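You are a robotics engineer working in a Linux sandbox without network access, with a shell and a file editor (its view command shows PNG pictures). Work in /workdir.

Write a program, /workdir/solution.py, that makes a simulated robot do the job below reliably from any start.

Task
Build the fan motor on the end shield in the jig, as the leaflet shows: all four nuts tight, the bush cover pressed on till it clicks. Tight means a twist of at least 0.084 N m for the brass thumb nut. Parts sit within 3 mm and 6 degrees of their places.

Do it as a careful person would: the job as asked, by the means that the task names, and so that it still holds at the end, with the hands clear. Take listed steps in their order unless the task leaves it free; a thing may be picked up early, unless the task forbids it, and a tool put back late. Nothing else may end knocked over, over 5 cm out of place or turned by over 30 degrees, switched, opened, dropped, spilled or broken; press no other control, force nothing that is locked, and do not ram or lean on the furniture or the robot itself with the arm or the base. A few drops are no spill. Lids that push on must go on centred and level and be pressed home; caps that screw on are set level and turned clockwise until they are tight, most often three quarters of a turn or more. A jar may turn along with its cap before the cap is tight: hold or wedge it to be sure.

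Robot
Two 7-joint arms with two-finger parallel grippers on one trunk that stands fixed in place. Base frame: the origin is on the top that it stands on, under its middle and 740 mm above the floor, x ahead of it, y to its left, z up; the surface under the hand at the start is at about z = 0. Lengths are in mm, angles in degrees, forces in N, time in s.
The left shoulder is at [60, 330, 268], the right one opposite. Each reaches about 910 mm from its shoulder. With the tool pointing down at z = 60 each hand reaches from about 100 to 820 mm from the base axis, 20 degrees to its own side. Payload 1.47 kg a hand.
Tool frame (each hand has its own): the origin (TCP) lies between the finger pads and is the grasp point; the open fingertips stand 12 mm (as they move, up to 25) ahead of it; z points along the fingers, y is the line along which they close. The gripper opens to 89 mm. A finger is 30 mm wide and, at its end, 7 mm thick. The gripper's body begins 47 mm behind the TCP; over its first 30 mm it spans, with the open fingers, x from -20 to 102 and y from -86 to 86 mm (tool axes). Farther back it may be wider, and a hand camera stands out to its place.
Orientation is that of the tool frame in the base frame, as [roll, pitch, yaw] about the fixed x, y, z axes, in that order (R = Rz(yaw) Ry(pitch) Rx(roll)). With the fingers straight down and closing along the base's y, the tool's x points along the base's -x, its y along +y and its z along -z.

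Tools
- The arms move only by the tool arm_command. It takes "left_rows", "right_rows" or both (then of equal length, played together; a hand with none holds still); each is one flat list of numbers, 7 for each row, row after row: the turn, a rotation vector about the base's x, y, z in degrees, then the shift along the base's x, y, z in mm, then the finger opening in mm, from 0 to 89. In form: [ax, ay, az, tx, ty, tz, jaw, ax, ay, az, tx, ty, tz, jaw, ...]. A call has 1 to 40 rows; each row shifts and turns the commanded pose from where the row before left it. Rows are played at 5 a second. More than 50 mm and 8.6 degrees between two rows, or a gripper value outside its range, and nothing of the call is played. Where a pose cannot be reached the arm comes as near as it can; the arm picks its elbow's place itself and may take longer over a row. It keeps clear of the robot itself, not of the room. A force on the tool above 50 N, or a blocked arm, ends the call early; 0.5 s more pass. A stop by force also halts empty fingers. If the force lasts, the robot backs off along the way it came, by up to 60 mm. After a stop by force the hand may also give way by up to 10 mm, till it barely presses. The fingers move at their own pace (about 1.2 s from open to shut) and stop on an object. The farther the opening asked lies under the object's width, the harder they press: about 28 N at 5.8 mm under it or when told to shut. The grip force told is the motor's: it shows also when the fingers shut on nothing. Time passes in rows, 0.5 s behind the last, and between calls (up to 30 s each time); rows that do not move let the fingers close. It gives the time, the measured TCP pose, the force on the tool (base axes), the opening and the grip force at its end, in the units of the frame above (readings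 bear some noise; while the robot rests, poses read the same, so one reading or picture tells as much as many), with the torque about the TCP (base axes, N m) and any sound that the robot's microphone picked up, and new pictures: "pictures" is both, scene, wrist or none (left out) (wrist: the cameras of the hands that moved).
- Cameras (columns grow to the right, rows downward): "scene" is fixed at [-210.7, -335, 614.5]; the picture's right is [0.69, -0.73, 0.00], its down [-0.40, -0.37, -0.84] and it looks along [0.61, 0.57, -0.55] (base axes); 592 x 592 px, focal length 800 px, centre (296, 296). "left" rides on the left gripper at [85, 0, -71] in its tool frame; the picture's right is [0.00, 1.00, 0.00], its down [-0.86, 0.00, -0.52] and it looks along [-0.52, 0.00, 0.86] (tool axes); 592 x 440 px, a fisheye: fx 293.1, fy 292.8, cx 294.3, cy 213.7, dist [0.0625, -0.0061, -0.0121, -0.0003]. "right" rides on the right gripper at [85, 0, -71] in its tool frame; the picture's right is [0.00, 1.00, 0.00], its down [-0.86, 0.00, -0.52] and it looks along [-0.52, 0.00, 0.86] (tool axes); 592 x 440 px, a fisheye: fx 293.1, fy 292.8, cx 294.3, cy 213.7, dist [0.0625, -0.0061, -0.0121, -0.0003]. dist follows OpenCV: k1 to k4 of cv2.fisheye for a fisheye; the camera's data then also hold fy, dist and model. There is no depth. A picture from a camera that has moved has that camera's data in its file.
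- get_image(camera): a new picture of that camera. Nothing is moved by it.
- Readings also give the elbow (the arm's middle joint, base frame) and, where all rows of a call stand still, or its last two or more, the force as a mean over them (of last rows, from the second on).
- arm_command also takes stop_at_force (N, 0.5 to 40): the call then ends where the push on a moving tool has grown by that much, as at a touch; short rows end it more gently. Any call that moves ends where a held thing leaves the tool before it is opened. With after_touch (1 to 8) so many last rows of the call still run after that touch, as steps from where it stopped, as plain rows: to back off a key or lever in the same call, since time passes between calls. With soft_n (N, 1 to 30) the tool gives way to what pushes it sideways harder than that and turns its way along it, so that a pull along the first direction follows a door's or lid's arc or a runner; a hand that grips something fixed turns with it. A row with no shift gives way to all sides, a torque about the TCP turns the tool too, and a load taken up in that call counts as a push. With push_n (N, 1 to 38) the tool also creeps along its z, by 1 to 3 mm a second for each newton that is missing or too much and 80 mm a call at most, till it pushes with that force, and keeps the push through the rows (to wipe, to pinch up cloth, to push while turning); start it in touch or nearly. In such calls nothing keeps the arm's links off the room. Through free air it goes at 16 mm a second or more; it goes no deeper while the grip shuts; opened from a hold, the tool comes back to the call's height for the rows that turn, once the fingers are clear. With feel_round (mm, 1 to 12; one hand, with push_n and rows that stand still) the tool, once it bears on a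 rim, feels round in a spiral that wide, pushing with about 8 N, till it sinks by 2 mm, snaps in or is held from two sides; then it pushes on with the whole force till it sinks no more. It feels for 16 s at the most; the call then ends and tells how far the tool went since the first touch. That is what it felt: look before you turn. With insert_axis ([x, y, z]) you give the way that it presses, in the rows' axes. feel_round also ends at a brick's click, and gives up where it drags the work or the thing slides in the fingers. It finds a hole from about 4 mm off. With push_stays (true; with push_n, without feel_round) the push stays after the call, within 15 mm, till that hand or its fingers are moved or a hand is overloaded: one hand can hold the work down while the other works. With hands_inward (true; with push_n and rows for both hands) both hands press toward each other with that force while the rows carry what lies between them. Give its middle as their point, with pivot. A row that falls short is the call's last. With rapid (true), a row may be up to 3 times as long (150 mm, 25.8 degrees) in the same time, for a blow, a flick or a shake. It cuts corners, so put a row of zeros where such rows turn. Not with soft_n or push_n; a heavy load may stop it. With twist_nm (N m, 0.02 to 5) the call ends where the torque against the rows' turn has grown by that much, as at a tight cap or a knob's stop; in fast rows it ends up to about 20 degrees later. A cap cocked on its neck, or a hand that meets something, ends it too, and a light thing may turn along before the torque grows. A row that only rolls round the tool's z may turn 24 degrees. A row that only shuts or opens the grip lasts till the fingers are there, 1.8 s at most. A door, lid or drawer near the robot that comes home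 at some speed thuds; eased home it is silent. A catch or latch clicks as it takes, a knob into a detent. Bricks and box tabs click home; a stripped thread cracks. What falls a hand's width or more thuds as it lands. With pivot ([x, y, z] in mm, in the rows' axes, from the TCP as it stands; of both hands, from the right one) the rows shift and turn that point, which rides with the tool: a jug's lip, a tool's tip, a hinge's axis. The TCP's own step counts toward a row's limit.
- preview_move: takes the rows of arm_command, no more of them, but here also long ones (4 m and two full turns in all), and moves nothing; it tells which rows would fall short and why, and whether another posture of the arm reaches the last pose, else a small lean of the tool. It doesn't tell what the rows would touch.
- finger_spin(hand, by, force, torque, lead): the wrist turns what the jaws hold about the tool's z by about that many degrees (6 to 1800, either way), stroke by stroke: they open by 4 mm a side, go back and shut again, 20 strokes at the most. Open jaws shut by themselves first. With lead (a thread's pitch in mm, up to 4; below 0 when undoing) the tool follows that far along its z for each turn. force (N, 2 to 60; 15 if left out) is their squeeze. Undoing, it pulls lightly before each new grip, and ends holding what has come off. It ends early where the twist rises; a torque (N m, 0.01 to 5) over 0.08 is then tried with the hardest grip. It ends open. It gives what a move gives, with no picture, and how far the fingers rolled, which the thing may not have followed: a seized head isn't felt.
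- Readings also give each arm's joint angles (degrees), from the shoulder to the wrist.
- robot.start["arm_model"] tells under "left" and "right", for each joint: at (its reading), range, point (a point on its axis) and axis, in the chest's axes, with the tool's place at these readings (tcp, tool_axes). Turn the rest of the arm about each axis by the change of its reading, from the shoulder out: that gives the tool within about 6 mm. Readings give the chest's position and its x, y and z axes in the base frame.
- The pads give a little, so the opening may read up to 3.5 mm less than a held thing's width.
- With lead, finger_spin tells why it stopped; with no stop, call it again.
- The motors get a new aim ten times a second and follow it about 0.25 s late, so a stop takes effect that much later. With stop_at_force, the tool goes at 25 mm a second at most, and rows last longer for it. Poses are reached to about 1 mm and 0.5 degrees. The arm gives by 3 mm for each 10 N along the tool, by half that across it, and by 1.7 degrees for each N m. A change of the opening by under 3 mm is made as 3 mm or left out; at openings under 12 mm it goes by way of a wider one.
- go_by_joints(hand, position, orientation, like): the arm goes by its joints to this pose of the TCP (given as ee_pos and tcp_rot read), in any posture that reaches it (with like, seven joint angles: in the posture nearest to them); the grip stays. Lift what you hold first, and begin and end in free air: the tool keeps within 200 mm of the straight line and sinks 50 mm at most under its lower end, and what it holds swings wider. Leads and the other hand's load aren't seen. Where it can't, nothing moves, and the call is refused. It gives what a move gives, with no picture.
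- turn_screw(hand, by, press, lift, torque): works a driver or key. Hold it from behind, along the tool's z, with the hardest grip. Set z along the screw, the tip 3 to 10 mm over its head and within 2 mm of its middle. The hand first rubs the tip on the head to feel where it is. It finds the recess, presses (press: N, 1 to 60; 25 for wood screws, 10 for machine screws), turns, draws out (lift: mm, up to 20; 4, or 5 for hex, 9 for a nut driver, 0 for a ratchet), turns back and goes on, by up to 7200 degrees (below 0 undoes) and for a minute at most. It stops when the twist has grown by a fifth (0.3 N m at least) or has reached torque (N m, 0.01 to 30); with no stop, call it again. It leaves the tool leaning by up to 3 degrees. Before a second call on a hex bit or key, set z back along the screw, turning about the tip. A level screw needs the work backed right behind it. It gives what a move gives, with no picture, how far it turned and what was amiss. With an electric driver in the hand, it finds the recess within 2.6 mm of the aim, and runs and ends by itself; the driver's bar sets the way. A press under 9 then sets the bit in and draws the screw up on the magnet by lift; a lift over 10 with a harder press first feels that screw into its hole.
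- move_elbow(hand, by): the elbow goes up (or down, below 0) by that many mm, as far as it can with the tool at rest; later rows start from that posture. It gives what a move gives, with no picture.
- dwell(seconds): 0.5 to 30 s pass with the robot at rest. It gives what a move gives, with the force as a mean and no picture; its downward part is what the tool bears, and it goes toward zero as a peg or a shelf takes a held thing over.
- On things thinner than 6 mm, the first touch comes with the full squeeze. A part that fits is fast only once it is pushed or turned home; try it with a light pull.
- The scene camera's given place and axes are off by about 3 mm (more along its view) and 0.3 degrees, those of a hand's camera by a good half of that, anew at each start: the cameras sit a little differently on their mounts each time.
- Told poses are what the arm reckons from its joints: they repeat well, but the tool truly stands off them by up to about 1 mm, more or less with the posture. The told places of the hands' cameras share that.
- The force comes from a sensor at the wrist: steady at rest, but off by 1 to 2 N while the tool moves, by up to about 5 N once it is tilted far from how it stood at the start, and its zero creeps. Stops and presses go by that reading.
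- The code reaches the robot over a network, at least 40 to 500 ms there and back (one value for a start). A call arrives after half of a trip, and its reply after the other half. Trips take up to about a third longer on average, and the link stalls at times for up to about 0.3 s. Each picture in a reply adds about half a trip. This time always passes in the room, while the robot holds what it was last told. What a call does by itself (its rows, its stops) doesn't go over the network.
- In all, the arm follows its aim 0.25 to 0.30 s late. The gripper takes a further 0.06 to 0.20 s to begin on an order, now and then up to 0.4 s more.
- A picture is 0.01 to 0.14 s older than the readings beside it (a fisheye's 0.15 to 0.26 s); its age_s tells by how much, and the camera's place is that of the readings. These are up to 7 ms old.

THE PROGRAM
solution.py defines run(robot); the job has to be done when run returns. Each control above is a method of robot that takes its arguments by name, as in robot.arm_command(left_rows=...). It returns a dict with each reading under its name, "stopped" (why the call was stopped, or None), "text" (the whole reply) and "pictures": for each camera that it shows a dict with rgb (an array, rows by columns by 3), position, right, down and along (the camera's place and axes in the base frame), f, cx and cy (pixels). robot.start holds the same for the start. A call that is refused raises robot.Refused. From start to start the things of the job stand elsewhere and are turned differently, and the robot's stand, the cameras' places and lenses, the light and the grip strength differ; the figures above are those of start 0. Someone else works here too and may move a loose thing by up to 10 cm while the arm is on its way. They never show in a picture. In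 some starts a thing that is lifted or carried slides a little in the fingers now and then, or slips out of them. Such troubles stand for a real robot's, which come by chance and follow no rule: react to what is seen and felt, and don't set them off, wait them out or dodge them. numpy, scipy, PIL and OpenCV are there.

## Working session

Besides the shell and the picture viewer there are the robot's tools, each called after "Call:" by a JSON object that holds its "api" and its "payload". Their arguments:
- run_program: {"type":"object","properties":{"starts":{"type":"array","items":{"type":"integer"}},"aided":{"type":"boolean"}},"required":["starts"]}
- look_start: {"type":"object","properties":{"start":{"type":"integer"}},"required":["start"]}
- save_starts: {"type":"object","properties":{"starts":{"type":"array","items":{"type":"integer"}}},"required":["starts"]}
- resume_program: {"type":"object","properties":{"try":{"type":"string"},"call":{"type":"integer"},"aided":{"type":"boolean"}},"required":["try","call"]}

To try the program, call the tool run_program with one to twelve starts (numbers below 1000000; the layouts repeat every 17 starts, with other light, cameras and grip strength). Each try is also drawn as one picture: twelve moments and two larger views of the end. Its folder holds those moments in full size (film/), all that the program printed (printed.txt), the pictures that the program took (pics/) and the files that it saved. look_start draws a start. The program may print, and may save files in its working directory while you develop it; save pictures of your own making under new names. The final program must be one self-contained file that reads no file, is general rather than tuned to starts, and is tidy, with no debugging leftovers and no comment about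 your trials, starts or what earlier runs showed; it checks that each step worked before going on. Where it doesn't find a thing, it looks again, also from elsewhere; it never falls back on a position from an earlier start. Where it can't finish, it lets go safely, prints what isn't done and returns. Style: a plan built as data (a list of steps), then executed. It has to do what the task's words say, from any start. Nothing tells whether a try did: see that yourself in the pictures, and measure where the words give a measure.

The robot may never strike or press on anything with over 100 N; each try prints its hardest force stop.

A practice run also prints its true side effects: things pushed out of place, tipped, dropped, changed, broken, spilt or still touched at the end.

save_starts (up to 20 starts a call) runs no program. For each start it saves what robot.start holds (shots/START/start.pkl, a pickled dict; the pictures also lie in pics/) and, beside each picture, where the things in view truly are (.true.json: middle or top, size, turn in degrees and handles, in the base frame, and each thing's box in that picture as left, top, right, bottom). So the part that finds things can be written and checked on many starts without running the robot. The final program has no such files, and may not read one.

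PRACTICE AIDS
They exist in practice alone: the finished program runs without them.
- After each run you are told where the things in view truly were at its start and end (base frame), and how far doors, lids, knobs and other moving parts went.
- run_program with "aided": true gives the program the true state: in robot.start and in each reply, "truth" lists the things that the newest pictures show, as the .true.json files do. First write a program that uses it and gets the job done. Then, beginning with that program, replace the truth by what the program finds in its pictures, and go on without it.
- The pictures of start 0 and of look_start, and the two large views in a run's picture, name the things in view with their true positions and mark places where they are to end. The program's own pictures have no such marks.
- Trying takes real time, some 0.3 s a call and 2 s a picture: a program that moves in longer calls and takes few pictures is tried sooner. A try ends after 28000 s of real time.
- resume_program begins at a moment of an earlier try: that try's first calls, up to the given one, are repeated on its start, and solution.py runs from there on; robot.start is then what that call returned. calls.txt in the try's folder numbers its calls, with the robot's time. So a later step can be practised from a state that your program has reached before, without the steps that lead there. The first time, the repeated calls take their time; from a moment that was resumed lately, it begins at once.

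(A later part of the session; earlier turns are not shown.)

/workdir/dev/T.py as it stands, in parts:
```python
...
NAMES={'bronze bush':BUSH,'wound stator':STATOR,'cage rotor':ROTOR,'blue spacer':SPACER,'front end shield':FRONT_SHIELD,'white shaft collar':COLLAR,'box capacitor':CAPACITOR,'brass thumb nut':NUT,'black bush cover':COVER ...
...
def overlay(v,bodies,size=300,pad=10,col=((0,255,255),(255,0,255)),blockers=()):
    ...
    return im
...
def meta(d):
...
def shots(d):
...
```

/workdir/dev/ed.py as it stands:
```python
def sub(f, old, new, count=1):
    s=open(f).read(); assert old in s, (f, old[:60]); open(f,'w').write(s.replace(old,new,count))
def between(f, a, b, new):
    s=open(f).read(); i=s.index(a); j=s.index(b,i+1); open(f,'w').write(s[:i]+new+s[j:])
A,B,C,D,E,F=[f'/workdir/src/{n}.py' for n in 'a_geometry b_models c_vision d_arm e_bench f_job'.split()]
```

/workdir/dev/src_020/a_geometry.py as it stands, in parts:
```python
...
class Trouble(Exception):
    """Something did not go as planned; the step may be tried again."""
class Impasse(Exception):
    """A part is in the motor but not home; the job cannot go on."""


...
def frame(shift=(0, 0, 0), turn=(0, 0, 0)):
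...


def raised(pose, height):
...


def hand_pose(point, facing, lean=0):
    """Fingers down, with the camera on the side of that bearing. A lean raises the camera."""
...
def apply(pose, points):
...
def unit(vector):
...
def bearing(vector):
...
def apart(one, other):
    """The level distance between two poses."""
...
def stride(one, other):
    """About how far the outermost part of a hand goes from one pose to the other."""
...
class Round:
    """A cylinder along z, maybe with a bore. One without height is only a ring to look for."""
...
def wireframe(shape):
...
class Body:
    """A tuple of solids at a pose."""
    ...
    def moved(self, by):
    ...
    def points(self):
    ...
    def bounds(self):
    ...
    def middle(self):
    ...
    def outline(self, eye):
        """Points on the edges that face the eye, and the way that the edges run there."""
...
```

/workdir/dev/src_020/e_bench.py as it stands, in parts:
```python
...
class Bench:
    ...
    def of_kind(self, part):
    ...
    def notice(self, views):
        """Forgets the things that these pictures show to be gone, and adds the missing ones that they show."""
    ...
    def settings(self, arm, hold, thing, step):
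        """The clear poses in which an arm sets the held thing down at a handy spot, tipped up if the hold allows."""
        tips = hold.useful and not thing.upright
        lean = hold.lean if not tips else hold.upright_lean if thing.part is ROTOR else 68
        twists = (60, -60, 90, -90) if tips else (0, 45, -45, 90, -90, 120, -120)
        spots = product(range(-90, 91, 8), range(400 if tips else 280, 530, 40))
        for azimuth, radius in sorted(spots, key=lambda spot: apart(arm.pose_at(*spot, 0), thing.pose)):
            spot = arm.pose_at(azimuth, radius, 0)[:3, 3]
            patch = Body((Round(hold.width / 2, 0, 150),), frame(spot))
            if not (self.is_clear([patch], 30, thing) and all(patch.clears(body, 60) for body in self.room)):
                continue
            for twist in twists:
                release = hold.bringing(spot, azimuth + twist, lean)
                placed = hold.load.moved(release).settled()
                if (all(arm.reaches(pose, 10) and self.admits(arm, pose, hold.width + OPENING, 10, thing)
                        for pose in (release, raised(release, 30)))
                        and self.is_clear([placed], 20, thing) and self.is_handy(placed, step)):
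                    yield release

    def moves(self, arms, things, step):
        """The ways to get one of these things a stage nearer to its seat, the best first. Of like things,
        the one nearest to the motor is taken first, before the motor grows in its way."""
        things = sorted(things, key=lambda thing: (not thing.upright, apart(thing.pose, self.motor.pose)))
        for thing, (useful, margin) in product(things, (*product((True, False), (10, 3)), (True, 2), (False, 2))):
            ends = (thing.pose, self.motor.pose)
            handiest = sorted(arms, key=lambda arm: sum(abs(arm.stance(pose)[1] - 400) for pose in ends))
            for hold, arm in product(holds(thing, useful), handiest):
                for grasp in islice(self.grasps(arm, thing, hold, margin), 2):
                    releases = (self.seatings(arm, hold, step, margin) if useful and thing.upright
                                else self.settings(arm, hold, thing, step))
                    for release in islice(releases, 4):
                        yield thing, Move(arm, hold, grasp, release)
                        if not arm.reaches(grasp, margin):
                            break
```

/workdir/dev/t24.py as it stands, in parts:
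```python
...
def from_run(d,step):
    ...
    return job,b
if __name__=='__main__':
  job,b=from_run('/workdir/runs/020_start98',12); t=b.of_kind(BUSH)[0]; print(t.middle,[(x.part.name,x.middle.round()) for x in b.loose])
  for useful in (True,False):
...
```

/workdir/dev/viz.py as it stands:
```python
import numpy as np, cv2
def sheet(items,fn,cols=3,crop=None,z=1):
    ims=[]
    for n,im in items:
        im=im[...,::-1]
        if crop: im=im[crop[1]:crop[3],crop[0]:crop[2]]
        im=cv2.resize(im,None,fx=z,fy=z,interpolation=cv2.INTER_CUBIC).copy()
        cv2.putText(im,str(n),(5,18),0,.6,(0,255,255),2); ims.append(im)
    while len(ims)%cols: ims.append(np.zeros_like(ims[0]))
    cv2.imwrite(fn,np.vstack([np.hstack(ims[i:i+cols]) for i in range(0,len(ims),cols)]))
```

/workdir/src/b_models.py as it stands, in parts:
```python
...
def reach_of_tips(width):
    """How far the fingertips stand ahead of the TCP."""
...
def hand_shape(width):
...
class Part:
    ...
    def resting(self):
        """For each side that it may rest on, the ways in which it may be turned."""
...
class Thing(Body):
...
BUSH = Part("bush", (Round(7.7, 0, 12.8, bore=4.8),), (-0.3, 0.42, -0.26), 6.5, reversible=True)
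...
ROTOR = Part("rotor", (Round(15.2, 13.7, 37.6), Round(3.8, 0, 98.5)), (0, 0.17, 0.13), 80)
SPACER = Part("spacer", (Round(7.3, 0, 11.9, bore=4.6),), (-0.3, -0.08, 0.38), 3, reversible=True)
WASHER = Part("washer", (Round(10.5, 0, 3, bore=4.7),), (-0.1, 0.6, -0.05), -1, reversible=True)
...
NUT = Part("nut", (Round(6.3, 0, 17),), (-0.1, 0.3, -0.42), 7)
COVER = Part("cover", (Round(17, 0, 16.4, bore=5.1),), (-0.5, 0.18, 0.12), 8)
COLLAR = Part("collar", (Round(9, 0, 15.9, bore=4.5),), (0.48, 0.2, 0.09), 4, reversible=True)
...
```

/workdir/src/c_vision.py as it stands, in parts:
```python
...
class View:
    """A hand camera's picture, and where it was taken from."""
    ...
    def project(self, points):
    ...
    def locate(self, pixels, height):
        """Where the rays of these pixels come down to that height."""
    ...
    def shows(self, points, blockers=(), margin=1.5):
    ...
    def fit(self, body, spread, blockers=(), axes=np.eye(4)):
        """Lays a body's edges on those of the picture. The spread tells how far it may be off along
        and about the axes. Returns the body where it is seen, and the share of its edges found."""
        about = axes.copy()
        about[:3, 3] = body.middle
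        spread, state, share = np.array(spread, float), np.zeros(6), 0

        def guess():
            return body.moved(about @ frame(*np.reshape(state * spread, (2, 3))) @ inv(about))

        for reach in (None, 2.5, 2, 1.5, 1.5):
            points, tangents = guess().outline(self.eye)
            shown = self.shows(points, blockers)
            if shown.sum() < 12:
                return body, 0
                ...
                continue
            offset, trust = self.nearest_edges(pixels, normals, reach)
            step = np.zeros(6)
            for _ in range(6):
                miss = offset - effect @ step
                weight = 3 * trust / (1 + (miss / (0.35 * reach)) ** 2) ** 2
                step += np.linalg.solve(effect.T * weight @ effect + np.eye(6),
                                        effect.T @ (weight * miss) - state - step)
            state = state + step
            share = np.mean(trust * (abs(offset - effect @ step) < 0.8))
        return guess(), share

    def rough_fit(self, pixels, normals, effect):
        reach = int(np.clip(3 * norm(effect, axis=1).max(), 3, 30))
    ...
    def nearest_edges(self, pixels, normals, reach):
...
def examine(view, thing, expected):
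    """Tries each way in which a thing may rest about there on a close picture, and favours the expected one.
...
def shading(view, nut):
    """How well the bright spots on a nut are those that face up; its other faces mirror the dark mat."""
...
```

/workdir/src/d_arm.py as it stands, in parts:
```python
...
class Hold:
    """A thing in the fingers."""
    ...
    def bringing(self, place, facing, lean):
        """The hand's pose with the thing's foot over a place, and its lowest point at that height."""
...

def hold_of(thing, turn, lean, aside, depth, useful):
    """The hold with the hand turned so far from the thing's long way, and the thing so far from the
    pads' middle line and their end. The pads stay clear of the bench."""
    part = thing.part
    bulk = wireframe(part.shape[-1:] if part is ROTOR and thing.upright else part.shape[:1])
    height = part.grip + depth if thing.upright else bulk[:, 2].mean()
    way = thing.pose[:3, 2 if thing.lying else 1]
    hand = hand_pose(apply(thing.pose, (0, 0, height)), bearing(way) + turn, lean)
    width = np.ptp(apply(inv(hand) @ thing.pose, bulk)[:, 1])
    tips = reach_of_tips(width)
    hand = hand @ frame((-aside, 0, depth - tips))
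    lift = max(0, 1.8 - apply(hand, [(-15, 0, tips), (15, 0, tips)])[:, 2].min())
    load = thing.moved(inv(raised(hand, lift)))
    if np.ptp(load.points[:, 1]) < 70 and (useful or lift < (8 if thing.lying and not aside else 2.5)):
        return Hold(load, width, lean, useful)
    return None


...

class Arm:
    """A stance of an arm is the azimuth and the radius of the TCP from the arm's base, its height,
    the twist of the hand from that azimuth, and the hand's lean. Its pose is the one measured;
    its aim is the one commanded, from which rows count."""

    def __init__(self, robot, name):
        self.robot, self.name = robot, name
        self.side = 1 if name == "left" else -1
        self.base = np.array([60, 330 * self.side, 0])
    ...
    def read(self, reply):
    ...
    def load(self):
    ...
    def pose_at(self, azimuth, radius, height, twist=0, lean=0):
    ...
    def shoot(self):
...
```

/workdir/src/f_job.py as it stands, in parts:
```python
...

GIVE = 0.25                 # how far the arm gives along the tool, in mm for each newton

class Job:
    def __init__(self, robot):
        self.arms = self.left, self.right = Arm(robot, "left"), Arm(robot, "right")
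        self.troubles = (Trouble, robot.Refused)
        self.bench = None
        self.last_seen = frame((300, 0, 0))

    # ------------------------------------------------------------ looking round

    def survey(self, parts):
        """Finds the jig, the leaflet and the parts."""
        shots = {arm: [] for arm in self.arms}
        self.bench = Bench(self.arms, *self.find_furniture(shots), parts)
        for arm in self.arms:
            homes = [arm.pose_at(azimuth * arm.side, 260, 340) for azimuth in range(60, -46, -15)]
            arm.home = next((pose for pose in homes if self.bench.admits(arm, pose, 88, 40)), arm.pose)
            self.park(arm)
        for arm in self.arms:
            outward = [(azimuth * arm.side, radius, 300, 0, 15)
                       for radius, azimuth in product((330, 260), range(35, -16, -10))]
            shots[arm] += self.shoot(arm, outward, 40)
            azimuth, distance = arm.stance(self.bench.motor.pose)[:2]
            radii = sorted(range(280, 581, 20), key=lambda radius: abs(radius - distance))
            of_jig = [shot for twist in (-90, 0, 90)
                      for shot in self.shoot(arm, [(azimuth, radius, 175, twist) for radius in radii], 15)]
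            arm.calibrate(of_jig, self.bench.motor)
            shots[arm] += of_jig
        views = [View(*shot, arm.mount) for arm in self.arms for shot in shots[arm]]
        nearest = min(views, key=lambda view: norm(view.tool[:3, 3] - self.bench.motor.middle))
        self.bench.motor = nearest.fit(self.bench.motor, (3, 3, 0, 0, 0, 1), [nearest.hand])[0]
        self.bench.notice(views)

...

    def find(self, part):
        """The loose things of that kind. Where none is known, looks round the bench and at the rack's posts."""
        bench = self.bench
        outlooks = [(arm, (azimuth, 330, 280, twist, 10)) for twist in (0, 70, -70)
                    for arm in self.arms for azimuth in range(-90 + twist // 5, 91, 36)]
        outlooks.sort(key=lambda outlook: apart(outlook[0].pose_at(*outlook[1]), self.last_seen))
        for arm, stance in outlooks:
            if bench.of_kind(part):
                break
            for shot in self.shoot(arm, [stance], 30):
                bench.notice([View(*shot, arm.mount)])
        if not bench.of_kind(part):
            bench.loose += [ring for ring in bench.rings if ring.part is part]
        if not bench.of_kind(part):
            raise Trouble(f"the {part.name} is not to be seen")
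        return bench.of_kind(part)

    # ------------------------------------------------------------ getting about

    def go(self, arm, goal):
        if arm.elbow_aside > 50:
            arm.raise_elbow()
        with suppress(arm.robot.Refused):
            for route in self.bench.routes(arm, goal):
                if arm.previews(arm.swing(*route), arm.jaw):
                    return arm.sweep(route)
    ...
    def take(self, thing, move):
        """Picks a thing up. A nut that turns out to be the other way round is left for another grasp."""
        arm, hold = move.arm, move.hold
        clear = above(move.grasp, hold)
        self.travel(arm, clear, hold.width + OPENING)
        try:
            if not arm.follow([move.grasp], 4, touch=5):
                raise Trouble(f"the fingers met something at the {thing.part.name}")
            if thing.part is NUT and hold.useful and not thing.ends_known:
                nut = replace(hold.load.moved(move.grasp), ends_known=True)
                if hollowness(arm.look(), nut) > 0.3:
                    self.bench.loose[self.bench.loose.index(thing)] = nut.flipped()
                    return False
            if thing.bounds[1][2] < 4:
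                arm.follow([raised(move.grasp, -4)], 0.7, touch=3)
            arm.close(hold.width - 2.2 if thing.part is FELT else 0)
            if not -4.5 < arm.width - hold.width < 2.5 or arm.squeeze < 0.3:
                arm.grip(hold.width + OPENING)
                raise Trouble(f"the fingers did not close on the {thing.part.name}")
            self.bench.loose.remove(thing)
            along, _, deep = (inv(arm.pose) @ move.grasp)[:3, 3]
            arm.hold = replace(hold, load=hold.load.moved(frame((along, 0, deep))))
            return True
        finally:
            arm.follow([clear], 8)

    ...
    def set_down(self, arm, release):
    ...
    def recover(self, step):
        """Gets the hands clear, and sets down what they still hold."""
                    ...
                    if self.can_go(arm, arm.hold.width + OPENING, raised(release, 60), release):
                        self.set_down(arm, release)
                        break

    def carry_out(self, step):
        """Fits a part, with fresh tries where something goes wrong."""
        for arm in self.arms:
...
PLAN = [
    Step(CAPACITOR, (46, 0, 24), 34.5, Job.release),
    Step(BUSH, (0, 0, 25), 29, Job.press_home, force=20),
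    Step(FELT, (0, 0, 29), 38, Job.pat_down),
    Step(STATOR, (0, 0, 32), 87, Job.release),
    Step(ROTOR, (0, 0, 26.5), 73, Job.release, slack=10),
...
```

```bash
cd /workdir; for s in 96 56; do grep -E "TAKE|TROUBLE|LOAD|left the tool| 3r j[0-9]* \[|stop_at=3" runs/021_start$s/log.txt | cut -c1-170 | head -44; echo; done
```

```text
  . 19 35s r 3r j88 [ 310.8 -263.2  340. ] F [-0.3  0.   0.4] w 88.9 0.0 e0/2
 TAKE l use washer@[529.2 218.9  21.5] ax[0.0, 0.0, 1.0] yaw-45 [-13. 482.  44.  58.   0.] > [-28. 304. 101. -17.   0.]
  . 85 143s l 3r j0 [529.3 218.8  43.9] F [ 0.   0.1 -0.1] w 20.8 28.5 e-0/-0
 LOAD shift [0. 0. 0.] lean -0.0 washer@[314.1 200.9 116.7] ax[-0.0, -0.0, 1.0] yaw-135 TRUE [314.0, 200.0, 117.0] yaw 135.0 tilt 0 z [115.0, 118.0]
 LOAD shift [0. 0. 0.] lean -0.0 washer@[313.7 201.3 116.8] ax[-0.0, 0.0, 1.0] yaw-135 TRUE [314.0, 201.0, 117.0] yaw 135.0 tilt 0 z [115.0, 118.0]
  . 216 309s l 3r j88 [254.1 596.9 279.4] F [0.1 0.1 0.2] w 87.6 0.0 e1/-2
  . 369 506s l 3r j88 [254.1 595.9 279.8] F [ 0.1 -0.1  0. ] w 87.9 0.0 e1/-2
  . 521 700s l 3r j88 [254.1 596.8 279. ] F [ 0.1  0.4 -0.2] w 88.4 0.0 e0/-1
  . 673 893s l 3r j88 [254.3 597.1 280. ] F [0.5 0.3 0.4] w 87.9 0.0 e0/-2
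  . 825 1084s l 3r j88 [254.3 596.7 280.1] F [ 0.6 -0.4  0.6] w 87.6 0.1 e0/-1
  . 977 1281s l 3r j88 [253.1 596.4 279.8] F [ 0.5 -0.1  0.5] w 88.4 0.1 e0/-1
TROUBLE the washer is not clearly seen
  . 1137 1481s l 3r j88 [253.7 596.4 280. ] F [ 0.5 -0.1 -0.1] w 87.6 0.1 e0/-2
  . 1290 1678s l 3r j88 [253.7 596.4 280.4] F [ 0.8  0.2 -0.1] w 87.9 0.2 e0/-2
  . 1442 1867s l 3r j88 [254.1 596.6 280.2] F [ 0.5 -0.1  0. ] w 87.6 0.0 e1/-2
  . 1595 2054s l 3r j88 [254.1 596.4 280.2] F [ 0.7 -0.2  0.3] w 87.9 0.1 e0/-1
  . 1747 2248s l 3r j88 [254.1 596.7 279.5] F [ 0.8 -0.1  0.3] w 88.4 0.0 e1/-2
TROUBLE the washer is not clearly seen
  . 1899 2442s l 3r j88 [253.2 596.9 279.9] F [0.7 0.1 0.5] w 88.4 0.1 e0/-2
  . 2053 2635s l 3r j88 [253.9 596.5 280.3] F [0.7 0.2 0.9] w 87.9 0.1 e0/-1
  . 2205 2827s l 3r j88 [253.1 597.1 280.2] F [0.5 0.3 0.5] w 87.9 0.1 e0/-1
  . 2357 3021s l 3r j88 [254.  597.2 279.8] F [0.6 0.2 0.6] w 87.9 0.0 e1/-2
  . 2509 3209s l 3r j88 [254.  596.7 279.5] F [0.8 0.4 0.7] w 88.4 0.0 e0/-1
  . 2661 3396s l 3r j88 [254.1 597.1 280.1] F [0.7 0.4 0.8] w 87.6 0.0 e0/-1
TROUBLE the washer is not clearly seen
  . 2813 3581s l 3r j88 [253.9 596.5 280. ] F [ 0.4 -0.1  0.9] w 87.6 0.0 e0/-1
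  . 2965 3770s l 3r j88 [254.  597.1 279.4] F [0.1 0.  0.6] w 87.6 0.1 e0/-1
  . 3117 3958s l 3r j88 [253.8 596.7 279.9] F [-0.1 -0.2  0.6] w 87.6 0.1 e1/-2
  . 3269 4151s l 3r j88 [253.7 596.4 280.5] F [ 0.1 -0.1  0.9] w 87.6 0.0 e1/-2
  . 3421 4341s l 3r j88 [254.  596.8 280. ] F [ 0.2 -0.1  0.7] w 87.9 0.2 e0/-1
  . 3573 4534s l 3r j88 [253.7 596.6 280.7] F [-0.3 -0.1  0.8] w 88.4 0.1 e1/-2
TROUBLE the washer is not clearly seen
 TAKE l use felt ring@[567.9 258.3  22.9] ax[0.0, 0.0, 1.0] yaw-45 [ -8. 513.  44.  68.  -0.] > [-28. 304.  53. -17.   0.]
  . 3618 4589s l 1r j25 [567.8 258.3  43.7] F [-0.1 -0.1  0.9] w 26.0 1.1 e-2/-4 stopped in row 1 (left hand): the held thing left the tool; the commanded pose is now the
  . 3619 4590s l 3r j25 [568.  258.3  44.1] F [0.2 0.  1.6] w 25.2 1.8 e-2/-4
  . 3620 4591s l 3r j25 [568.  258.3  44.1] F [ 0.4 -0.1  1.7] w 25.2 2.0 e-2/-4
 LOAD shift [0.  0.  2.1] lean 0.0 felt ring@[312.  202.4 115.9] ax[0.0, 0.0, 1.0] yaw-135 TRUE [312.0, 202.0, 116.0] yaw 119.0 tilt 6 z [111.0, 121.0]
 LOAD shift [0. 0. 0.] lean 0.0 felt ring@[311.6 203.1 116.2] ax[0.0, 0.0, 1.0] yaw-135 TRUE [312.0, 203.0, 116.0] yaw 119.0 tilt 6 z [112.0, 121.0]
 TAKE l use felt ring@[414.9 267.5   3. ] ax[0.0, 0.0, 1.0] yaw-100 [-10. 360.  27.   0.  -0.] > [-28. 304.  56. -17.   0.]
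  . 3649 4626s l 1r j25 [414.4 267.7  26. ] F [-0.2  0.1  0.8] w 25.2 0.1 e-0/-0 stopped in row 1 (left hand): the held thing left the tool; the commanded pose is now the
  . 3650 4628s l 3r j25 [414.5 267.7  26.1] F [ 0.1 -0.2  1.1] w 25.5 1.5 e-0/-0
  . 3651 4629s l 5r j25 [414.6 267.6  41.8] F [ 0.  -0.1  0.8] w 24.4 0.0 e-0/0 stopped in row 3 (left hand): the held thing left the tool; the commanded pose is now the 
TROUBLE the felt ring is not in the fingers
 TAKE l use felt ring@[415.3 267.2   2.9] ax[0.0, 0.0, 1.0] yaw-0 [-10. 361.  27.  -5.   0.] > [-28. 304.  56. -17.   0.]

  . 19 35s r 3r j88 [ 311.  -262.9  339.2] F [0.1 0.  0.1] w 88.8 0.2 e0/2
 TAKE l use washer@[530.1 218.4  21.5] ax[0.0, 0.0, 1.0] yaw-45 [-13. 483.  44.  59.   0.] > [-28. 304. 101. -17.   0.]
  . 85 136s l 3r j0 [530.2 218.   43.5] F [ 0.4  0.1 -0.1] w 20.9 28.3 e0/0
 LOAD shift [0. 0. 0.] lean 0.0 washer@[314.  199.9 116.5] ax[-0.0, -0.0, 1.0] yaw-135 TRUE [313.0, 199.0, 116.0] yaw 135.0 tilt 0 z [115.0, 118.0]
 LOAD shift [0. 0. 0.] lean 0.0 washer@[313.9 200.5 116.5] ax[-0.0, -0.0, 1.0] yaw-135 TRUE [313.0, 199.0, 116.0] yaw 135.0 tilt 0 z [115.0, 118.0]
  . 216 295s l 3r j88 [253.9 596.6 279.5] F [0.4 0.4 0.1] w 88.1 0.1 e0/-1
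  . 221 301s l 3r j88 [189.5 555.1 339.3] F [ 0.7  0.5 -0.5] w 88.1 0.0 e-1/7
  . 224 302s r 3r j88 [ 374.2 -227.6  279.2] F [ 0.1 -0.1  0.2] w 88.8 0.1 e2/6
  . 229 308s r 3r j88 [ 310.8 -262.4  340.2] F [0.  0.  0.2] w 88.8 0.1 e1/3
  . 378 485s l 3r j88 [253.4 597.6 280.9] F [ 0.2  0.1 -0.3] w 88.1 0.1 e0/-1
  . 383 491s l 3r j88 [189.5 555.  340. ] F [-0.1 -0.2 -0.4] w 88.1 0.1 e-1/7
  . 386 492s r 3r j88 [ 374.  -227.5  279.9] F [ 0.1  0.  -0.2] w 88.8 0.1 e2/6
  . 391 498s r 3r j88 [ 310.4 -263.3  340.1] F [ 0.  -0.1  0.4] w 88.8 0.0 e0/3
  . 540 676s l 3r j88 [254.6 596.7 280. ] F [-0.1  0.3 -0.5] w 87.6 0.1 e0/-2
  . 545 682s l 3r j88 [190.1 554.3 340.4] F [-0.3  0.6  0. ] w 87.6 0.0 e-1/6
  . 548 683s r 3r j88 [ 374.  -227.8  280.3] F [ 0.4 -0.1  0.2] w 88.8 0.1 e2/5
  . 553 688s r 3r j88 [ 310.7 -262.   340. ] F [0.5 0.  0.1] w 88.8 0.0 e0/2
  . 702 862s l 3r j88 [253.9 596.7 279.9] F [-0.7  0.1  0. ] w 88.3 0.1 e0/-0
  . 707 868s l 3r j88 [189.4 554.6 340.3] F [-0.6  0.3  0. ] w 88.3 0.0 e-1/7
  . 710 870s r 3r j88 [ 373.7 -227.8  279.7] F [ 0.6 -0.4  0.2] w 88.8 0.0 e2/6
  . 715 875s r 3r j88 [ 310.8 -262.7  340.1] F [ 0.2 -0.1 -0.1] w 88.8 0.1 e0/3
 TAKE l use washer@[534.1 221.6  21.5] ax[0.0, 0.0, 1.0] yaw-45 [-13. 486.  44.  -2.   0.] > [-28. 304. 101. -17.   0.]
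  . 746 910s l 3r j0 [532.9 218.3  43.7] F [-1.6 -3.4 -0.4] w 13.2 27.8 e1/2
TROUBLE the fingers did not close on the washer
 TAKE l use washer@[534.  221.7  21.5] ax[0.0, 0.0, 1.0] yaw-45 [-13. 486.  44.  -2.  -0.] > [-28. 304. 101. -17.   0.]
  . 763 926s l 3r j0 [533.4 218.2  43.3] F [-0.3 -4.4 -0.4] w 13.2 28.4 e1/2
TROUBLE the fingers did not close on the washer
  . 894 1077s l 3r j88 [254.2 596.6 279.6] F [-0.5  0.5 -0.6] w 88.1 0.2 e1/-2
  . 899 1083s l 3r j88 [189.7 554.6 340. ] F [-0.5  0.6 -0.6] w 88.1 0.1 e-1/7
  . 902 1084s r 3r j88 [ 373.4 -227.6  279.8] F [ 0.4 -0.4  0.3] w 88.8 0.0 e2/5
  . 907 1090s r 3r j88 [ 311.4 -262.7  339.8] F [ 0.6 -0.7  0.1] w 88.8 0.0 e0/2
  . 1057 1265s l 3r j88 [253.9 596.5 279.6] F [-0.4  0.1 -0.2] w 88.1 0.0 e1/-2
  . 1062 1271s l 3r j88 [189.5 554.7 339.6] F [-0.5  0.1 -0.4] w 88.1 0.0 e-1/6
  . 1065 1272s r 3r j88 [ 374.2 -227.   279.7] F [ 0.4 -0.5  0.3] w 88.8 0.0 e2/6
  . 1070 1278s r 3r j88 [ 311.3 -262.6  339.9] F [ 0.3 -0.6  0.4] w 88.8 0.0 e1/3
  . 1219 1455s l 3r j88 [254.4 597.2 279.9] F [-0.4  0.2 -0.6] w 88.3 0.0 e0/-1
  . 1224 1460s l 3r j88 [189.6 554.6 339.4] F [-0.5  0.6 -1. ] w 88.3 0.2 e-2/8
  . 1227 1463s r 3r j88 [ 374.  -228.1  280.3] F [ 0.4 -0.6  0.1] w 88.8 0.0 e2/5
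  . 1232 1468s r 3r j88 [ 310.8 -262.9  340.3] F [ 0.6 -0.5 -0.1] w 88.8 0.0 e0/2
  . 1381 1641s l 3r j88 [254.3 597.3 280. ] F [-0.5  0.2 -0.3] w 87.6 0.0 e0/-1
  . 1386 1646s l 3r j88 [189.4 554.5 340.4] F [-0.6  0.8 -0.2] w 87.6 0.0 e-1/7
  . 1389 1648s r 3r j88 [ 373.7 -227.6  280. ] F [ 0.3 -0.7  0.1] w 88.8 0.0 e2/6
  . 1394 1653s r 3r j88 [ 310.4 -263.   340.4] F [ 0.3 -0.8  0.1] w 88.8 0.1 e0/2
  . 1543 1827s l 3r j88 [253.9 596.3 279.5] F [-0.2  0.7 -0.6] w 87.6 0.0 e0/-1
```

```bash
cd /workdir; cat > dev/t25.py <<'E'
from T import *
items=[]
for d in ('021_start98','021_start64','020_start98'):
    S=[s for s in shots('/workdir/runs/'+d) if s['tag']=='fetch' and norm(s['tool'][:2,3]-(113,231))<20]
    for s in S[:2]:
        v=s['view']; t=[x for x in s['truth'] if 'bush' in x['name'] and x['centre'][1]>200][0]
        th=Thing(BUSH.shape,frame((t['centre'][0]-.7,t['centre'][1]+.7,0)),BUSH)
        f=th
        for sp in (3,1): f,sh=v.fit(f,(sp,sp,0,0,0,2*sp),[v.hand])
        e,sc=examine(v,th,th); print(d,s['n'],'upright',f.middle,round(sh,2),'best',e.middle,e.upright,round(sc,2))
        items.append((d,overlay(v,[f,e],size=400,pad=22)))
sheet(items,'/workdir/dev/a.png',cols=3)
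E
cd dev; export OMP_NUM_THREADS=1; python3 t25.py; cd ..;  grep -E "TAKE|TROUBLE|LOAD|left the tool| 3r j2[0-9]* \[|stop_at=3" runs/021_start96/log.txt | tail -14 | cut -c1-170
```

```text
021_start98 76 upright [ 98.9 256.7   6.4] 0.53 best [100.53 251.71   7.68] False 0.59
021_start98 90 upright [ 94.85 259.58   6.4 ] 0.61 best [ 94.85 259.58   6.4 ] True 0.67
021_start64 76 upright [ 99.92 255.25   6.4 ] 0.51 best [100.51 251.94   7.68] False 0.61
021_start64 92 upright [ 94.98 259.83   6.4 ] 0.59 best [ 94.98 259.83   6.4 ] True 0.65
020_start98 727 upright [ 99.02 257.36   6.4 ] 0.62 best [ 99.02 257.36   6.4 ] True 0.68
TROUBLE the felt ring is not in the fingers
 TAKE l use felt ring@[415.3 267.2   2.9] ax[0.0, 0.0, 1.0] yaw-0 [-10. 361.  27.  -5.   0.] > [-28. 304.  56. -17.   0.]
  . 3673 4653s l 3r j25 [415.2 266.3  27. ] F [0.1 0.2 1.4] w 24.4 2.7 e-2/-1
 LOAD shift [0. 0. 0.] lean 0.0 felt ring@[311.3 202.9 117.7] ax[0.0, 0.0, 1.0] yaw-135 TRUE [311.0, 202.0, 118.0] yaw 124.0 tilt 0 z [115.0, 121.0]
 LOAD shift [0. 0. 0.] lean 0.0 felt ring@[311.3 203.2 118.3] ax[0.0, 0.0, 1.0] yaw-135 TRUE [311.0, 203.0, 119.0] yaw 124.0 tilt 0 z [115.0, 122.0]
 TAKE l use felt ring@[414.7 267.3   2.9] ax[-0.0, 0.0, 1.0] yaw-100 [-10. 360.  27.  -0.  -0.] > [-28. 304.  56. -17.   0.]
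  . 3702 4686s l 3r j25 [414.3 267.3  26.5] F [-0.1 -0.3  1.4] w 24.7 2.7 e-2/-1
 LOAD shift [0. 0. 0.] lean -0.0 felt ring@[311.7 202.6 118.1] ax[0.0, -0.0, 1.0] yaw-135 TRUE [312.0, 202.0, 118.0] yaw 124.0 tilt 0 z [115.0, 121.0]
 LOAD shift [0. 0. 0.] lean -0.0 felt ring@[311.6 202.8 117.5] ax[0.0, -0.0, 1.0] yaw-135 TRUE [312.0, 202.0, 118.0] yaw 124.0 tilt 0 z [115.0, 121.0]
 TAKE l use felt ring@[414.8 267.4   2.9] ax[0.0, 0.0, 1.0] yaw-100 [-10. 360.  27.  -0.  -0.] > [-28. 304.  56. -17.   0.]
  . 3732 4719s l 3r j25 [414.7 267.6  26.8] F [-0.1  0.   0.7] w 24.7 1.7 e-3/-1 stopped in row 2 (left hand): the held thing left the tool; the commanded pose is now the
  . 3733 4721s l 3r j25 [414.7 267.6  26.9] F [-0.3 -0.1  1.1] w 24.7 1.1 e-3/-1
 LOAD shift [0. 0. 0.] lean -0.0 felt ring@[311.9 202.8 117.6] ax[-0.0, -0.0, 1.0] yaw-135 TRUE [312.0, 202.0, 118.0] yaw 122.0 tilt 0 z [115.0, 121.0]
 LOAD shift [0. 0. 0.] lean -0.0 felt ring@[311.7 203.  118.3] ax[-0.0, -0.0, 1.0] yaw-135 TRUE [312.0, 202.0, 119.0] yaw 122.0 tilt 0 z [115.0, 122.0]
```

View /workdir/dev/a.png

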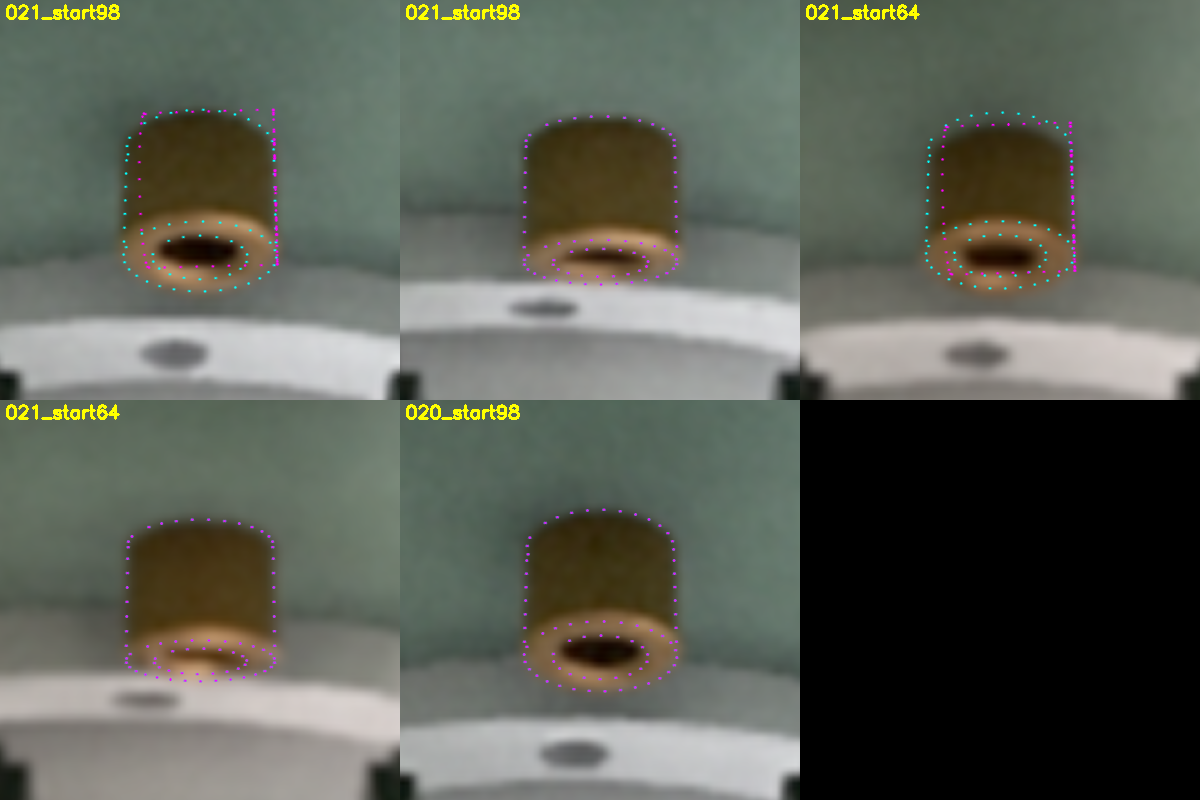

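```bash
cd /workdir; cat > dev/t26.py <<'E'
from T import *
out=[]
for d in sorted(glob.glob('/workdir/runs/01[5-9]_start*')+glob.glob('/workdir/runs/02[01]_start*')):
    if not os.path.exists(d+'/meta.pkl') or d[-11:] in('021_start96','021_start56'): continue
    for s in shots(d):
        if s['tag']!='fetch' or not s['truth'] or s['load']: continue
        T=inv(s['tool']); c=[t for t in s['truth'] if t['name'] in NAMES and norm(apply(T,t['centre'])[:2])<22 and t['foot_top_z'][0]<5]
        if len(c)==1: out.append(dict(d=d[-12:],n=s['n'],cam=s['cam'],tool=s['tool'],w=s['w'],mount=s['mount'],t=c[0]))
from collections import Counter
print(len(out),Counter((o['t']['name'],o['t']['tilt']>45 and o['t']['tilt']<135) for o in out)); pickle.dump(out,open('/workdir/dev/insp.pkl','wb'))
E
cd dev; export OMP_NUM_THREADS=1; time python3 t26.py
```

```text
842 Counter({('brass thumb nut', True): 303, ('brass thumb nut', False): 145, ('bronze bush', False): 90, ('front end shield', False): 50, ('wound stator', False): 47, ('cage rotor', False): 46, ('box capacitor', False): 45, ('blue spacer', False): 41, ('black bush cover', False): 34, ('white shaft collar', False): 29, ('red fibre washer', False): 7, ('cage rotor', True): 4, ('blue spacer', True): 1})
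real	0m48.636s
user	0m39.193s
sys	0m6.621s
```

```bash
cd /workdir; cat > dev/t27.py <<'E'
from T import *
D=pickle.load(open('/workdir/dev/insp.pkl','rb'))
def shares(v,b):
    p,t=b.outline(v.eye); sh=v.shows(p,[v.hand]); p,t=p[sh],t[sh]
    if len(p)<12: return np.zeros(4)
    px=v.project(p); al=v.project(p+.1*t)-px; n=unit(al)[:,::-1]*(-1,1)
    off,tr=v.nearest_edges(px,n,1.5); f=tr*(abs(off)<.8)
    gap=1.5*v.focal[0]/norm(b.middle-v.eye); d=norm(px[:,None]-px[None],axis=-1)
    w1=norm(al,axis=1); w2=1/np.exp(-(d/(.6*gap))**2).sum(1); w3=1/(d<.7*gap).sum(1)
    return np.array([f.mean(),np.average(f,weights=w1),np.average(f,weights=w2),np.average(f,weights=w3)])
R=[]
for o in D:
    p=NAMES[o['t']['name']]
    if p not in (BUSH,SPACER,COLLAR,COVER,NUT) or p is NUT and o['n']%3: continue
    v=View(o['cam'],o['tool'],o['w'],o['mount']); c=np.array(o['t']['centre']); px=v.project(c); best=[]
    for ways in p.resting():
        L=[]
        for w in ways:
            g=w.moved(frame(v.locate(px,w.middle[2])-w.middle))
            for sp in (3,1): g,s=v.fit(g,(sp,sp,0,0,0,2*sp),[v.hand])
            L.append(shares(v,g)*((2+shading(v,g))/3 if p is NUT and s else 1))
        best.append(np.max(L,0))
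    ly=45<o['t']['tilt']<135; R.append((p.name,ly,best[ly],best[1-ly],o['d'],o['n']))
pickle.dump(R,open('/tmp/R.pkl','wb'))
for k in sorted({r[:2] for r in R}):
    a=np.array([r[2] for r in R if r[:2]==k]); b=np.array([r[3] for r in R if r[:2]==k]); q=a/b
    print(k,len(a),'true',a.mean(0),'ratio mean',q.mean(0),'min',q.min(0),'p5',np.percentile(q,5,axis=0),'<1',(q<1).sum(0))
E
cd dev; export OMP_NUM_THREADS=1; time python3 t27.py
```

```text
('bush', False) 90 true [0.69 0.7  0.71 0.72] ratio mean [1.42 1.35 1.52 1.5 ] min [0.84 0.77 0.98 1.02] p5 [1.   0.93 1.13 1.14] <1 [5 9 1 0]
('collar', False) 29 true [0.83 0.85 0.85 0.86] ratio mean [1.85 1.8  1.97 1.97] min [1.53 1.41 1.66 1.65] p5 [1.6  1.53 1.75 1.76] <1 [0 0 0 0]
('cover', False) 34 true [0.68 0.68 0.69 0.69] ratio mean [2.17 2.07 2.43 2.41] min [1.56 1.35 1.63 1.63] p5 [1.58 1.47 2.06 2.02] <1 [0 0 0 0]
('nut', False) 51 true [0.63 0.62 0.64 0.63] ratio mean [1.76 1.69 1.74 1.64] min [1.2  1.11 1.13 1.04] p5 [1.31 1.26 1.35 1.23] <1 [0 0 0 0]
('nut', True) 96 true [0.69 0.69 0.7  0.7 ] ratio mean [1.68 1.76 1.78 1.85] min [0.97 1.06 1.07 1.13] p5 [1.24 1.33 1.36 1.45] <1 [1 0 0 0]
('spacer', False) 41 true [0.77 0.79 0.8  0.81] ratio mean [1.62 1.55 1.7  1.69] min [1.25 1.21 1.24 1.23] p5 [1.31 1.23 1.33 1.31] <1 [0 0 0 0]
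('spacer', True) 1 true [0.65 0.65 0.64 0.64] ratio mean [1.4  1.5  1.5  1.56] min [1.4  1.5  1.5  1.56] p5 [1.4  1.5  1.5  1.56] <1 [0 0 0 0]
real	2m1.570s
user	2m0.548s
sys	0m0.564s
```

```bash
cd /workdir; python3 - <<'E'
exec(open('/workdir/dev/ed.py').read())
sub(C,'''        spread, state, share = np.array(spread, float), np.zeros(6), 0
''','''        spread, state = np.array(spread, float), np.zeros(6)
''')
sub(C,'''            state = state + step
            share = np.mean(trust * (abs(offset - effect @ step) < 0.8))
        return guess(), share
''','''            state = state + step
        gaps = norm(pixels[:, None] - pixels, axis=-1) * norm(body.middle - self.eye) / self.focal[0]
        crowding = np.exp(-(gaps / 0.9) ** 2).sum(1)
        return guess(), np.average(trust * (abs(offset - effect @ step) < 0.8), weights=1 / crowding)
''')
between(D,'def hold_of(','class Arm:','''def hold_of(thing, turn, lean, aside, depth, useful, shallow):
    """The hold with the hand turned so far from the thing's long way, and the thing so far from the
    pads' middle line and their end. The pads stay clear of the bench, which may leave the hold shallow."""
    part = thing.part
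    bulk = wireframe(part.shape[-1:] if part is ROTOR and thing.upright else part.shape[:1])
    height = part.grip + depth if thing.upright else bulk[:, 2].mean()
    way = thing.pose[:3, 2 if thing.lying else 1]
    hand = hand_pose(apply(thing.pose, (0, 0, height)), bearing(way) + turn, lean)
    width = np.ptp(apply(inv(hand) @ thing.pose, bulk)[:, 1])
    tips = reach_of_tips(width)
    hand = hand @ frame((-aside, 0, depth - tips))
    lift = max(0, 1.8 - apply(hand, [(-15, 0, tips), (15, 0, tips)])[:, 2].min())
    load = thing.moved(inv(raised(hand, lift)))
    most = 8 if thing.lying and not aside else 4 if shallow else 2.5
    return Hold(load, width, lean, useful) if np.ptp(load.points[:, 1]) < 70 and (useful or lift < most) else None


def holds(thing, useful, shallow=False):
    """Ways to take a thing as it rests, the handiest first."""
    turns = (0, 180, 90, 270) if thing.lying else (0, 90) if thing.part.symmetry == 180 else (0,)
    if not useful:
        leans = sorted(range(-40, 51, 10), key=abs)
        asides = (0, -5, 5, -10.5, 10.5) if shallow else (0, -10.5, 10.5)
        ways = [(turn, lean, aside, 5) for lean in leans for turn in turns
                for aside in sorted(asides, key=lambda aside: abs(aside + 0.4 * lean))]
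    elif thing.upright:
        ways = [(turn, 0, 0, 0) for turn in turns]
    else:
        ways = [(0, -20, 0, 8) if thing.part is ROTOR else (0, 0, -11, 8)]
    return [hold for way in ways if (hold := hold_of(thing, *way, useful, shallow))]


''')
sub(E,'product(holds(thing, useful), handiest)','product(holds(thing, useful, shallow=margin < 3), handiest)')
sub(E,'''                release = hold.bringing(spot, azimuth + twist, lean)
''','''                release = hold.bringing(spot, azimuth + twist, lean)
                release = raised(release, max(0, 1.5 - Body(hand_shape(18), release).bounds[0][2]))
''')
between(F,'    def find(self, part):','    # ------------------------------------------------------------ getting about','''    def find(self, part):
        """The loose things of that kind. Where none is known, looks round the bench and at the rack's posts."""
        bench = self.bench
        outlooks = [(arm, (azimuth, 330, 280, twist, 10)) for twist in (0, 70, -70)
                    for arm in self.arms for azimuth in range(-90 + twist // 5, 91, 36)]
        outlooks.sort(key=lambda outlook: apart(outlook[0].pose_at(*outlook[1]), self.last_seen))
        for arm, stance in outlooks:
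            if bench.of_kind(part):
                break
            for shot in self.shoot(arm, [stance], 30):
                bench.notice([View(*shot, arm.mount)])
        if not bench.of_kind(part):
            self.vain_searches += 1
            bench.loose += [ring for ring in bench.rings if ring.part is part]
        if self.vain_searches > 2:
            raise Impasse(f"the {part.name} is not to be seen")
        return bench.of_kind(part) or self.find(part)

''')
sub(F,'''        self.last_seen = frame((300, 0, 0))
''','''        self.last_seen = frame((300, 0, 0))
        self.vain_searches = 0
''')
sub(F,'''                        self.set_down(arm, release)
                        break
''','''                        self.set_down(arm, release)
                        break
                else:
                    raise Trouble(f"there is no room to set down the {step.part.name}")
''')
sub(F,'''        for arm in self.arms:
            arm.barred = []
''','''        self.vain_searches = 0
        for arm in self.arms:
            arm.barred = []
''')
sub(F,'if thing.bounds[1][2] < 4:','if thing.bounds[1][2] < 8:')
sub(F,'''    """A part is in the motor but not home; the job cannot go on."""''' if False else 'GIVE = 0.25','GIVE = 0.25')
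sub(A,'"""A part is in the motor but not home; the job cannot go on."""','"""A part is lost, or it is in the motor but not home; the job cannot go on."""')
E
awk 'length>120' src/*.py; cd dev; cat > t28.py <<'E'
import sys; exec(open('/workdir/dev/t24.py').read().split("if __name__=='__main__':\n  job,b=from")[0])
job,b=from_run('/workdir/runs/020_start98',12); t=b.of_kind(BUSH)[0]; seen=[]
for th,m in islice(b.moves(job.arms,[t],PLAN[12]),200):
    if not any(stride(m.grasp,g)<1 for g in seen): seen.append(m.grasp); print(m.arm.name,m.arm.stance(m.grasp).round(1),m.hold.load.middle.round(1))
job,b=from_run('/workdir/runs/020_start96',6); t=b.of_kind(WASHER)[0]; th,m=next(b.moves(job.arms,[t],PLAN[6])); h=replace(m.hold,useful=False)
print([m.arm.stance(r).round(1) for r in islice(b.settings(m.arm,h,t,PLAN[6]),3)])
E
python3 t28.py; cat > t29.py <<'E'
from T import *
D=[o for o in pickle.load(open('/workdir/dev/insp.pkl','rb')) if 'bush' in o['t']['name'] and 'cover' not in o['t']['name']]
V=[View(o['cam'],o['tool'],o['w'],o['mount']) for o in D]
for shape in [(Round(R,0,h,bore=b),) for R,h,b in ((7.7,12.8,4.8),(7.7,12.8,4.4),(7.7,12.8,4.1),(7.7,12.8,3.8),(7.9,12.8,4.1),(7.7,12.4,4.1),(7.7,13.2,4.1))]:
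    S=[];E=[]
    for o,v in zip(D,V):
        g=Body(shape,frame((*o['t']['centre'][:2],0)))
        for sp in (3,1): g,s=v.fit(g,(sp,sp,0,0,0,0),[v.hand])
        S.append(s); E.append(o['tool'][:3,:3].T@(g.pose[:3,3]-(*o['t']['centre'][:2],0)))
    print(shape,np.mean(S).round(3),np.min(S).round(2),np.mean(E,0),np.std(E,0))
E
python3 t29.py
```

```text
left [-61.6  92.4  30.9   1.5 -30. ] [ 3.6  0.  26.2]
left [-61.7  87.2  33.5   1.6 -40. ] [13.8  0.  23.9]
right [  85.3  581.1   30.4 -130.4  -20. ] [-2.6  0.  26.5]
right [  84.7  581.5   30.4 -114.8  -20. ] [-7.5  0.  28.2]
right [  85.   577.8   30.4 -130.   -20. ] [-7.5  0.  28.2]
left [-61.5  99.1  30.4   1.4 -20. ] [-7.5  0.  28.2]
left [-62.5  87.1  33.5 -12.6 -40. ] [13.8  0.  23.9]
left [-61.6  91.4  30.6   1.5 -40. ] [ 8.6  0.  24.3]
left [-63.1  91.2  30.6 -12.  -40. ] [ 8.6  0.  24.3]
right [  85.2  580.3   30.6 -130.3  -40. ] [ 5.7  0.  26.7]
left [-61.5  95.3  30.6   1.5 -40. ] [ 5.7  0.  26.7]
left [-63.5  95.   30.6 -11.5 -40. ] [ 5.7  0.  26.7]
right [ 85.9 580.1  30.6  19.   40. ] [-8.6  0.  24.3]
right [ 85.7 581.2  30.6  34.2  40. ] [-8.6  0.  24.3]
right [ 85.8 576.5  30.6  19.2  40. ] [-5.7  0.  26.7]
right [ 85.5 578.   30.6  34.5  40. ] [-5.7  0.  26.7]
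right [ 85.9 580.6  32.4  19.   50. ] [-14.4   0.   23.2]
right [ 85.7 581.6  32.4  34.2  50. ] [-14.4   0.   23.2]
right [ 86.1 576.6  29.3   3.8  50. ] [-9.8  0.  24. ]
right [ 85.8 577.2  29.3  19.1  50. ] [-9.8  0.  24. ]
(Round(radius=7.7, low=0, high=12.8, x=0, y=0, bore=4.8),) 0.712 0.51 [-0.59 -0.    0.09] [0.64 0.55 0.24]
(Round(radius=7.7, low=0, high=12.8, x=0, y=0, bore=4.4),) 0.703 0.55 [-0.28 -0.    0.04] [0.67 0.57 0.22]
(Round(radius=7.7, low=0, high=12.8, x=0, y=0, bore=4.1),) 0.672 0.5 [-0.25  0.02  0.04] [0.66 0.55 0.2 ]
(Round(radius=7.7, low=0, high=12.8, x=0, y=0, bore=3.8),) 0.637 0.51 [-0.37  0.03  0.04] [0.62 0.54 0.2 ]
(Round(radius=7.9, low=0, high=12.8, x=0, y=0, bore=4.1),) 0.621 0.34 [-0.2   0.05  0.04] [0.66 0.5  0.21]
(Round(radius=7.7, low=0, high=12.4, x=0, y=0, bore=4.1),) 0.702 0.52 [-0.54  0.    0.08] [0.65 0.55 0.23]
(Round(radius=7.7, low=0, high=13.2, x=0, y=0, bore=4.1),) 0.635 0.45 [ 0.09  0.03 -0.01] [0.7  0.54 0.26]Traceback (most recent call last):
  File "/workdir/dev/t28.py", line 5, in <module>
    job,b=from_run('/workdir/runs/020_start96',6); t=b.of_kind(WASHER)[0]; th,m=next(b.moves(job.arms,[t],PLAN[6])); h=replace(m.hold,useful=False)
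                                                     ~~~~~~~~~~~~~~~~~^^^
IndexError: list index out of range
```

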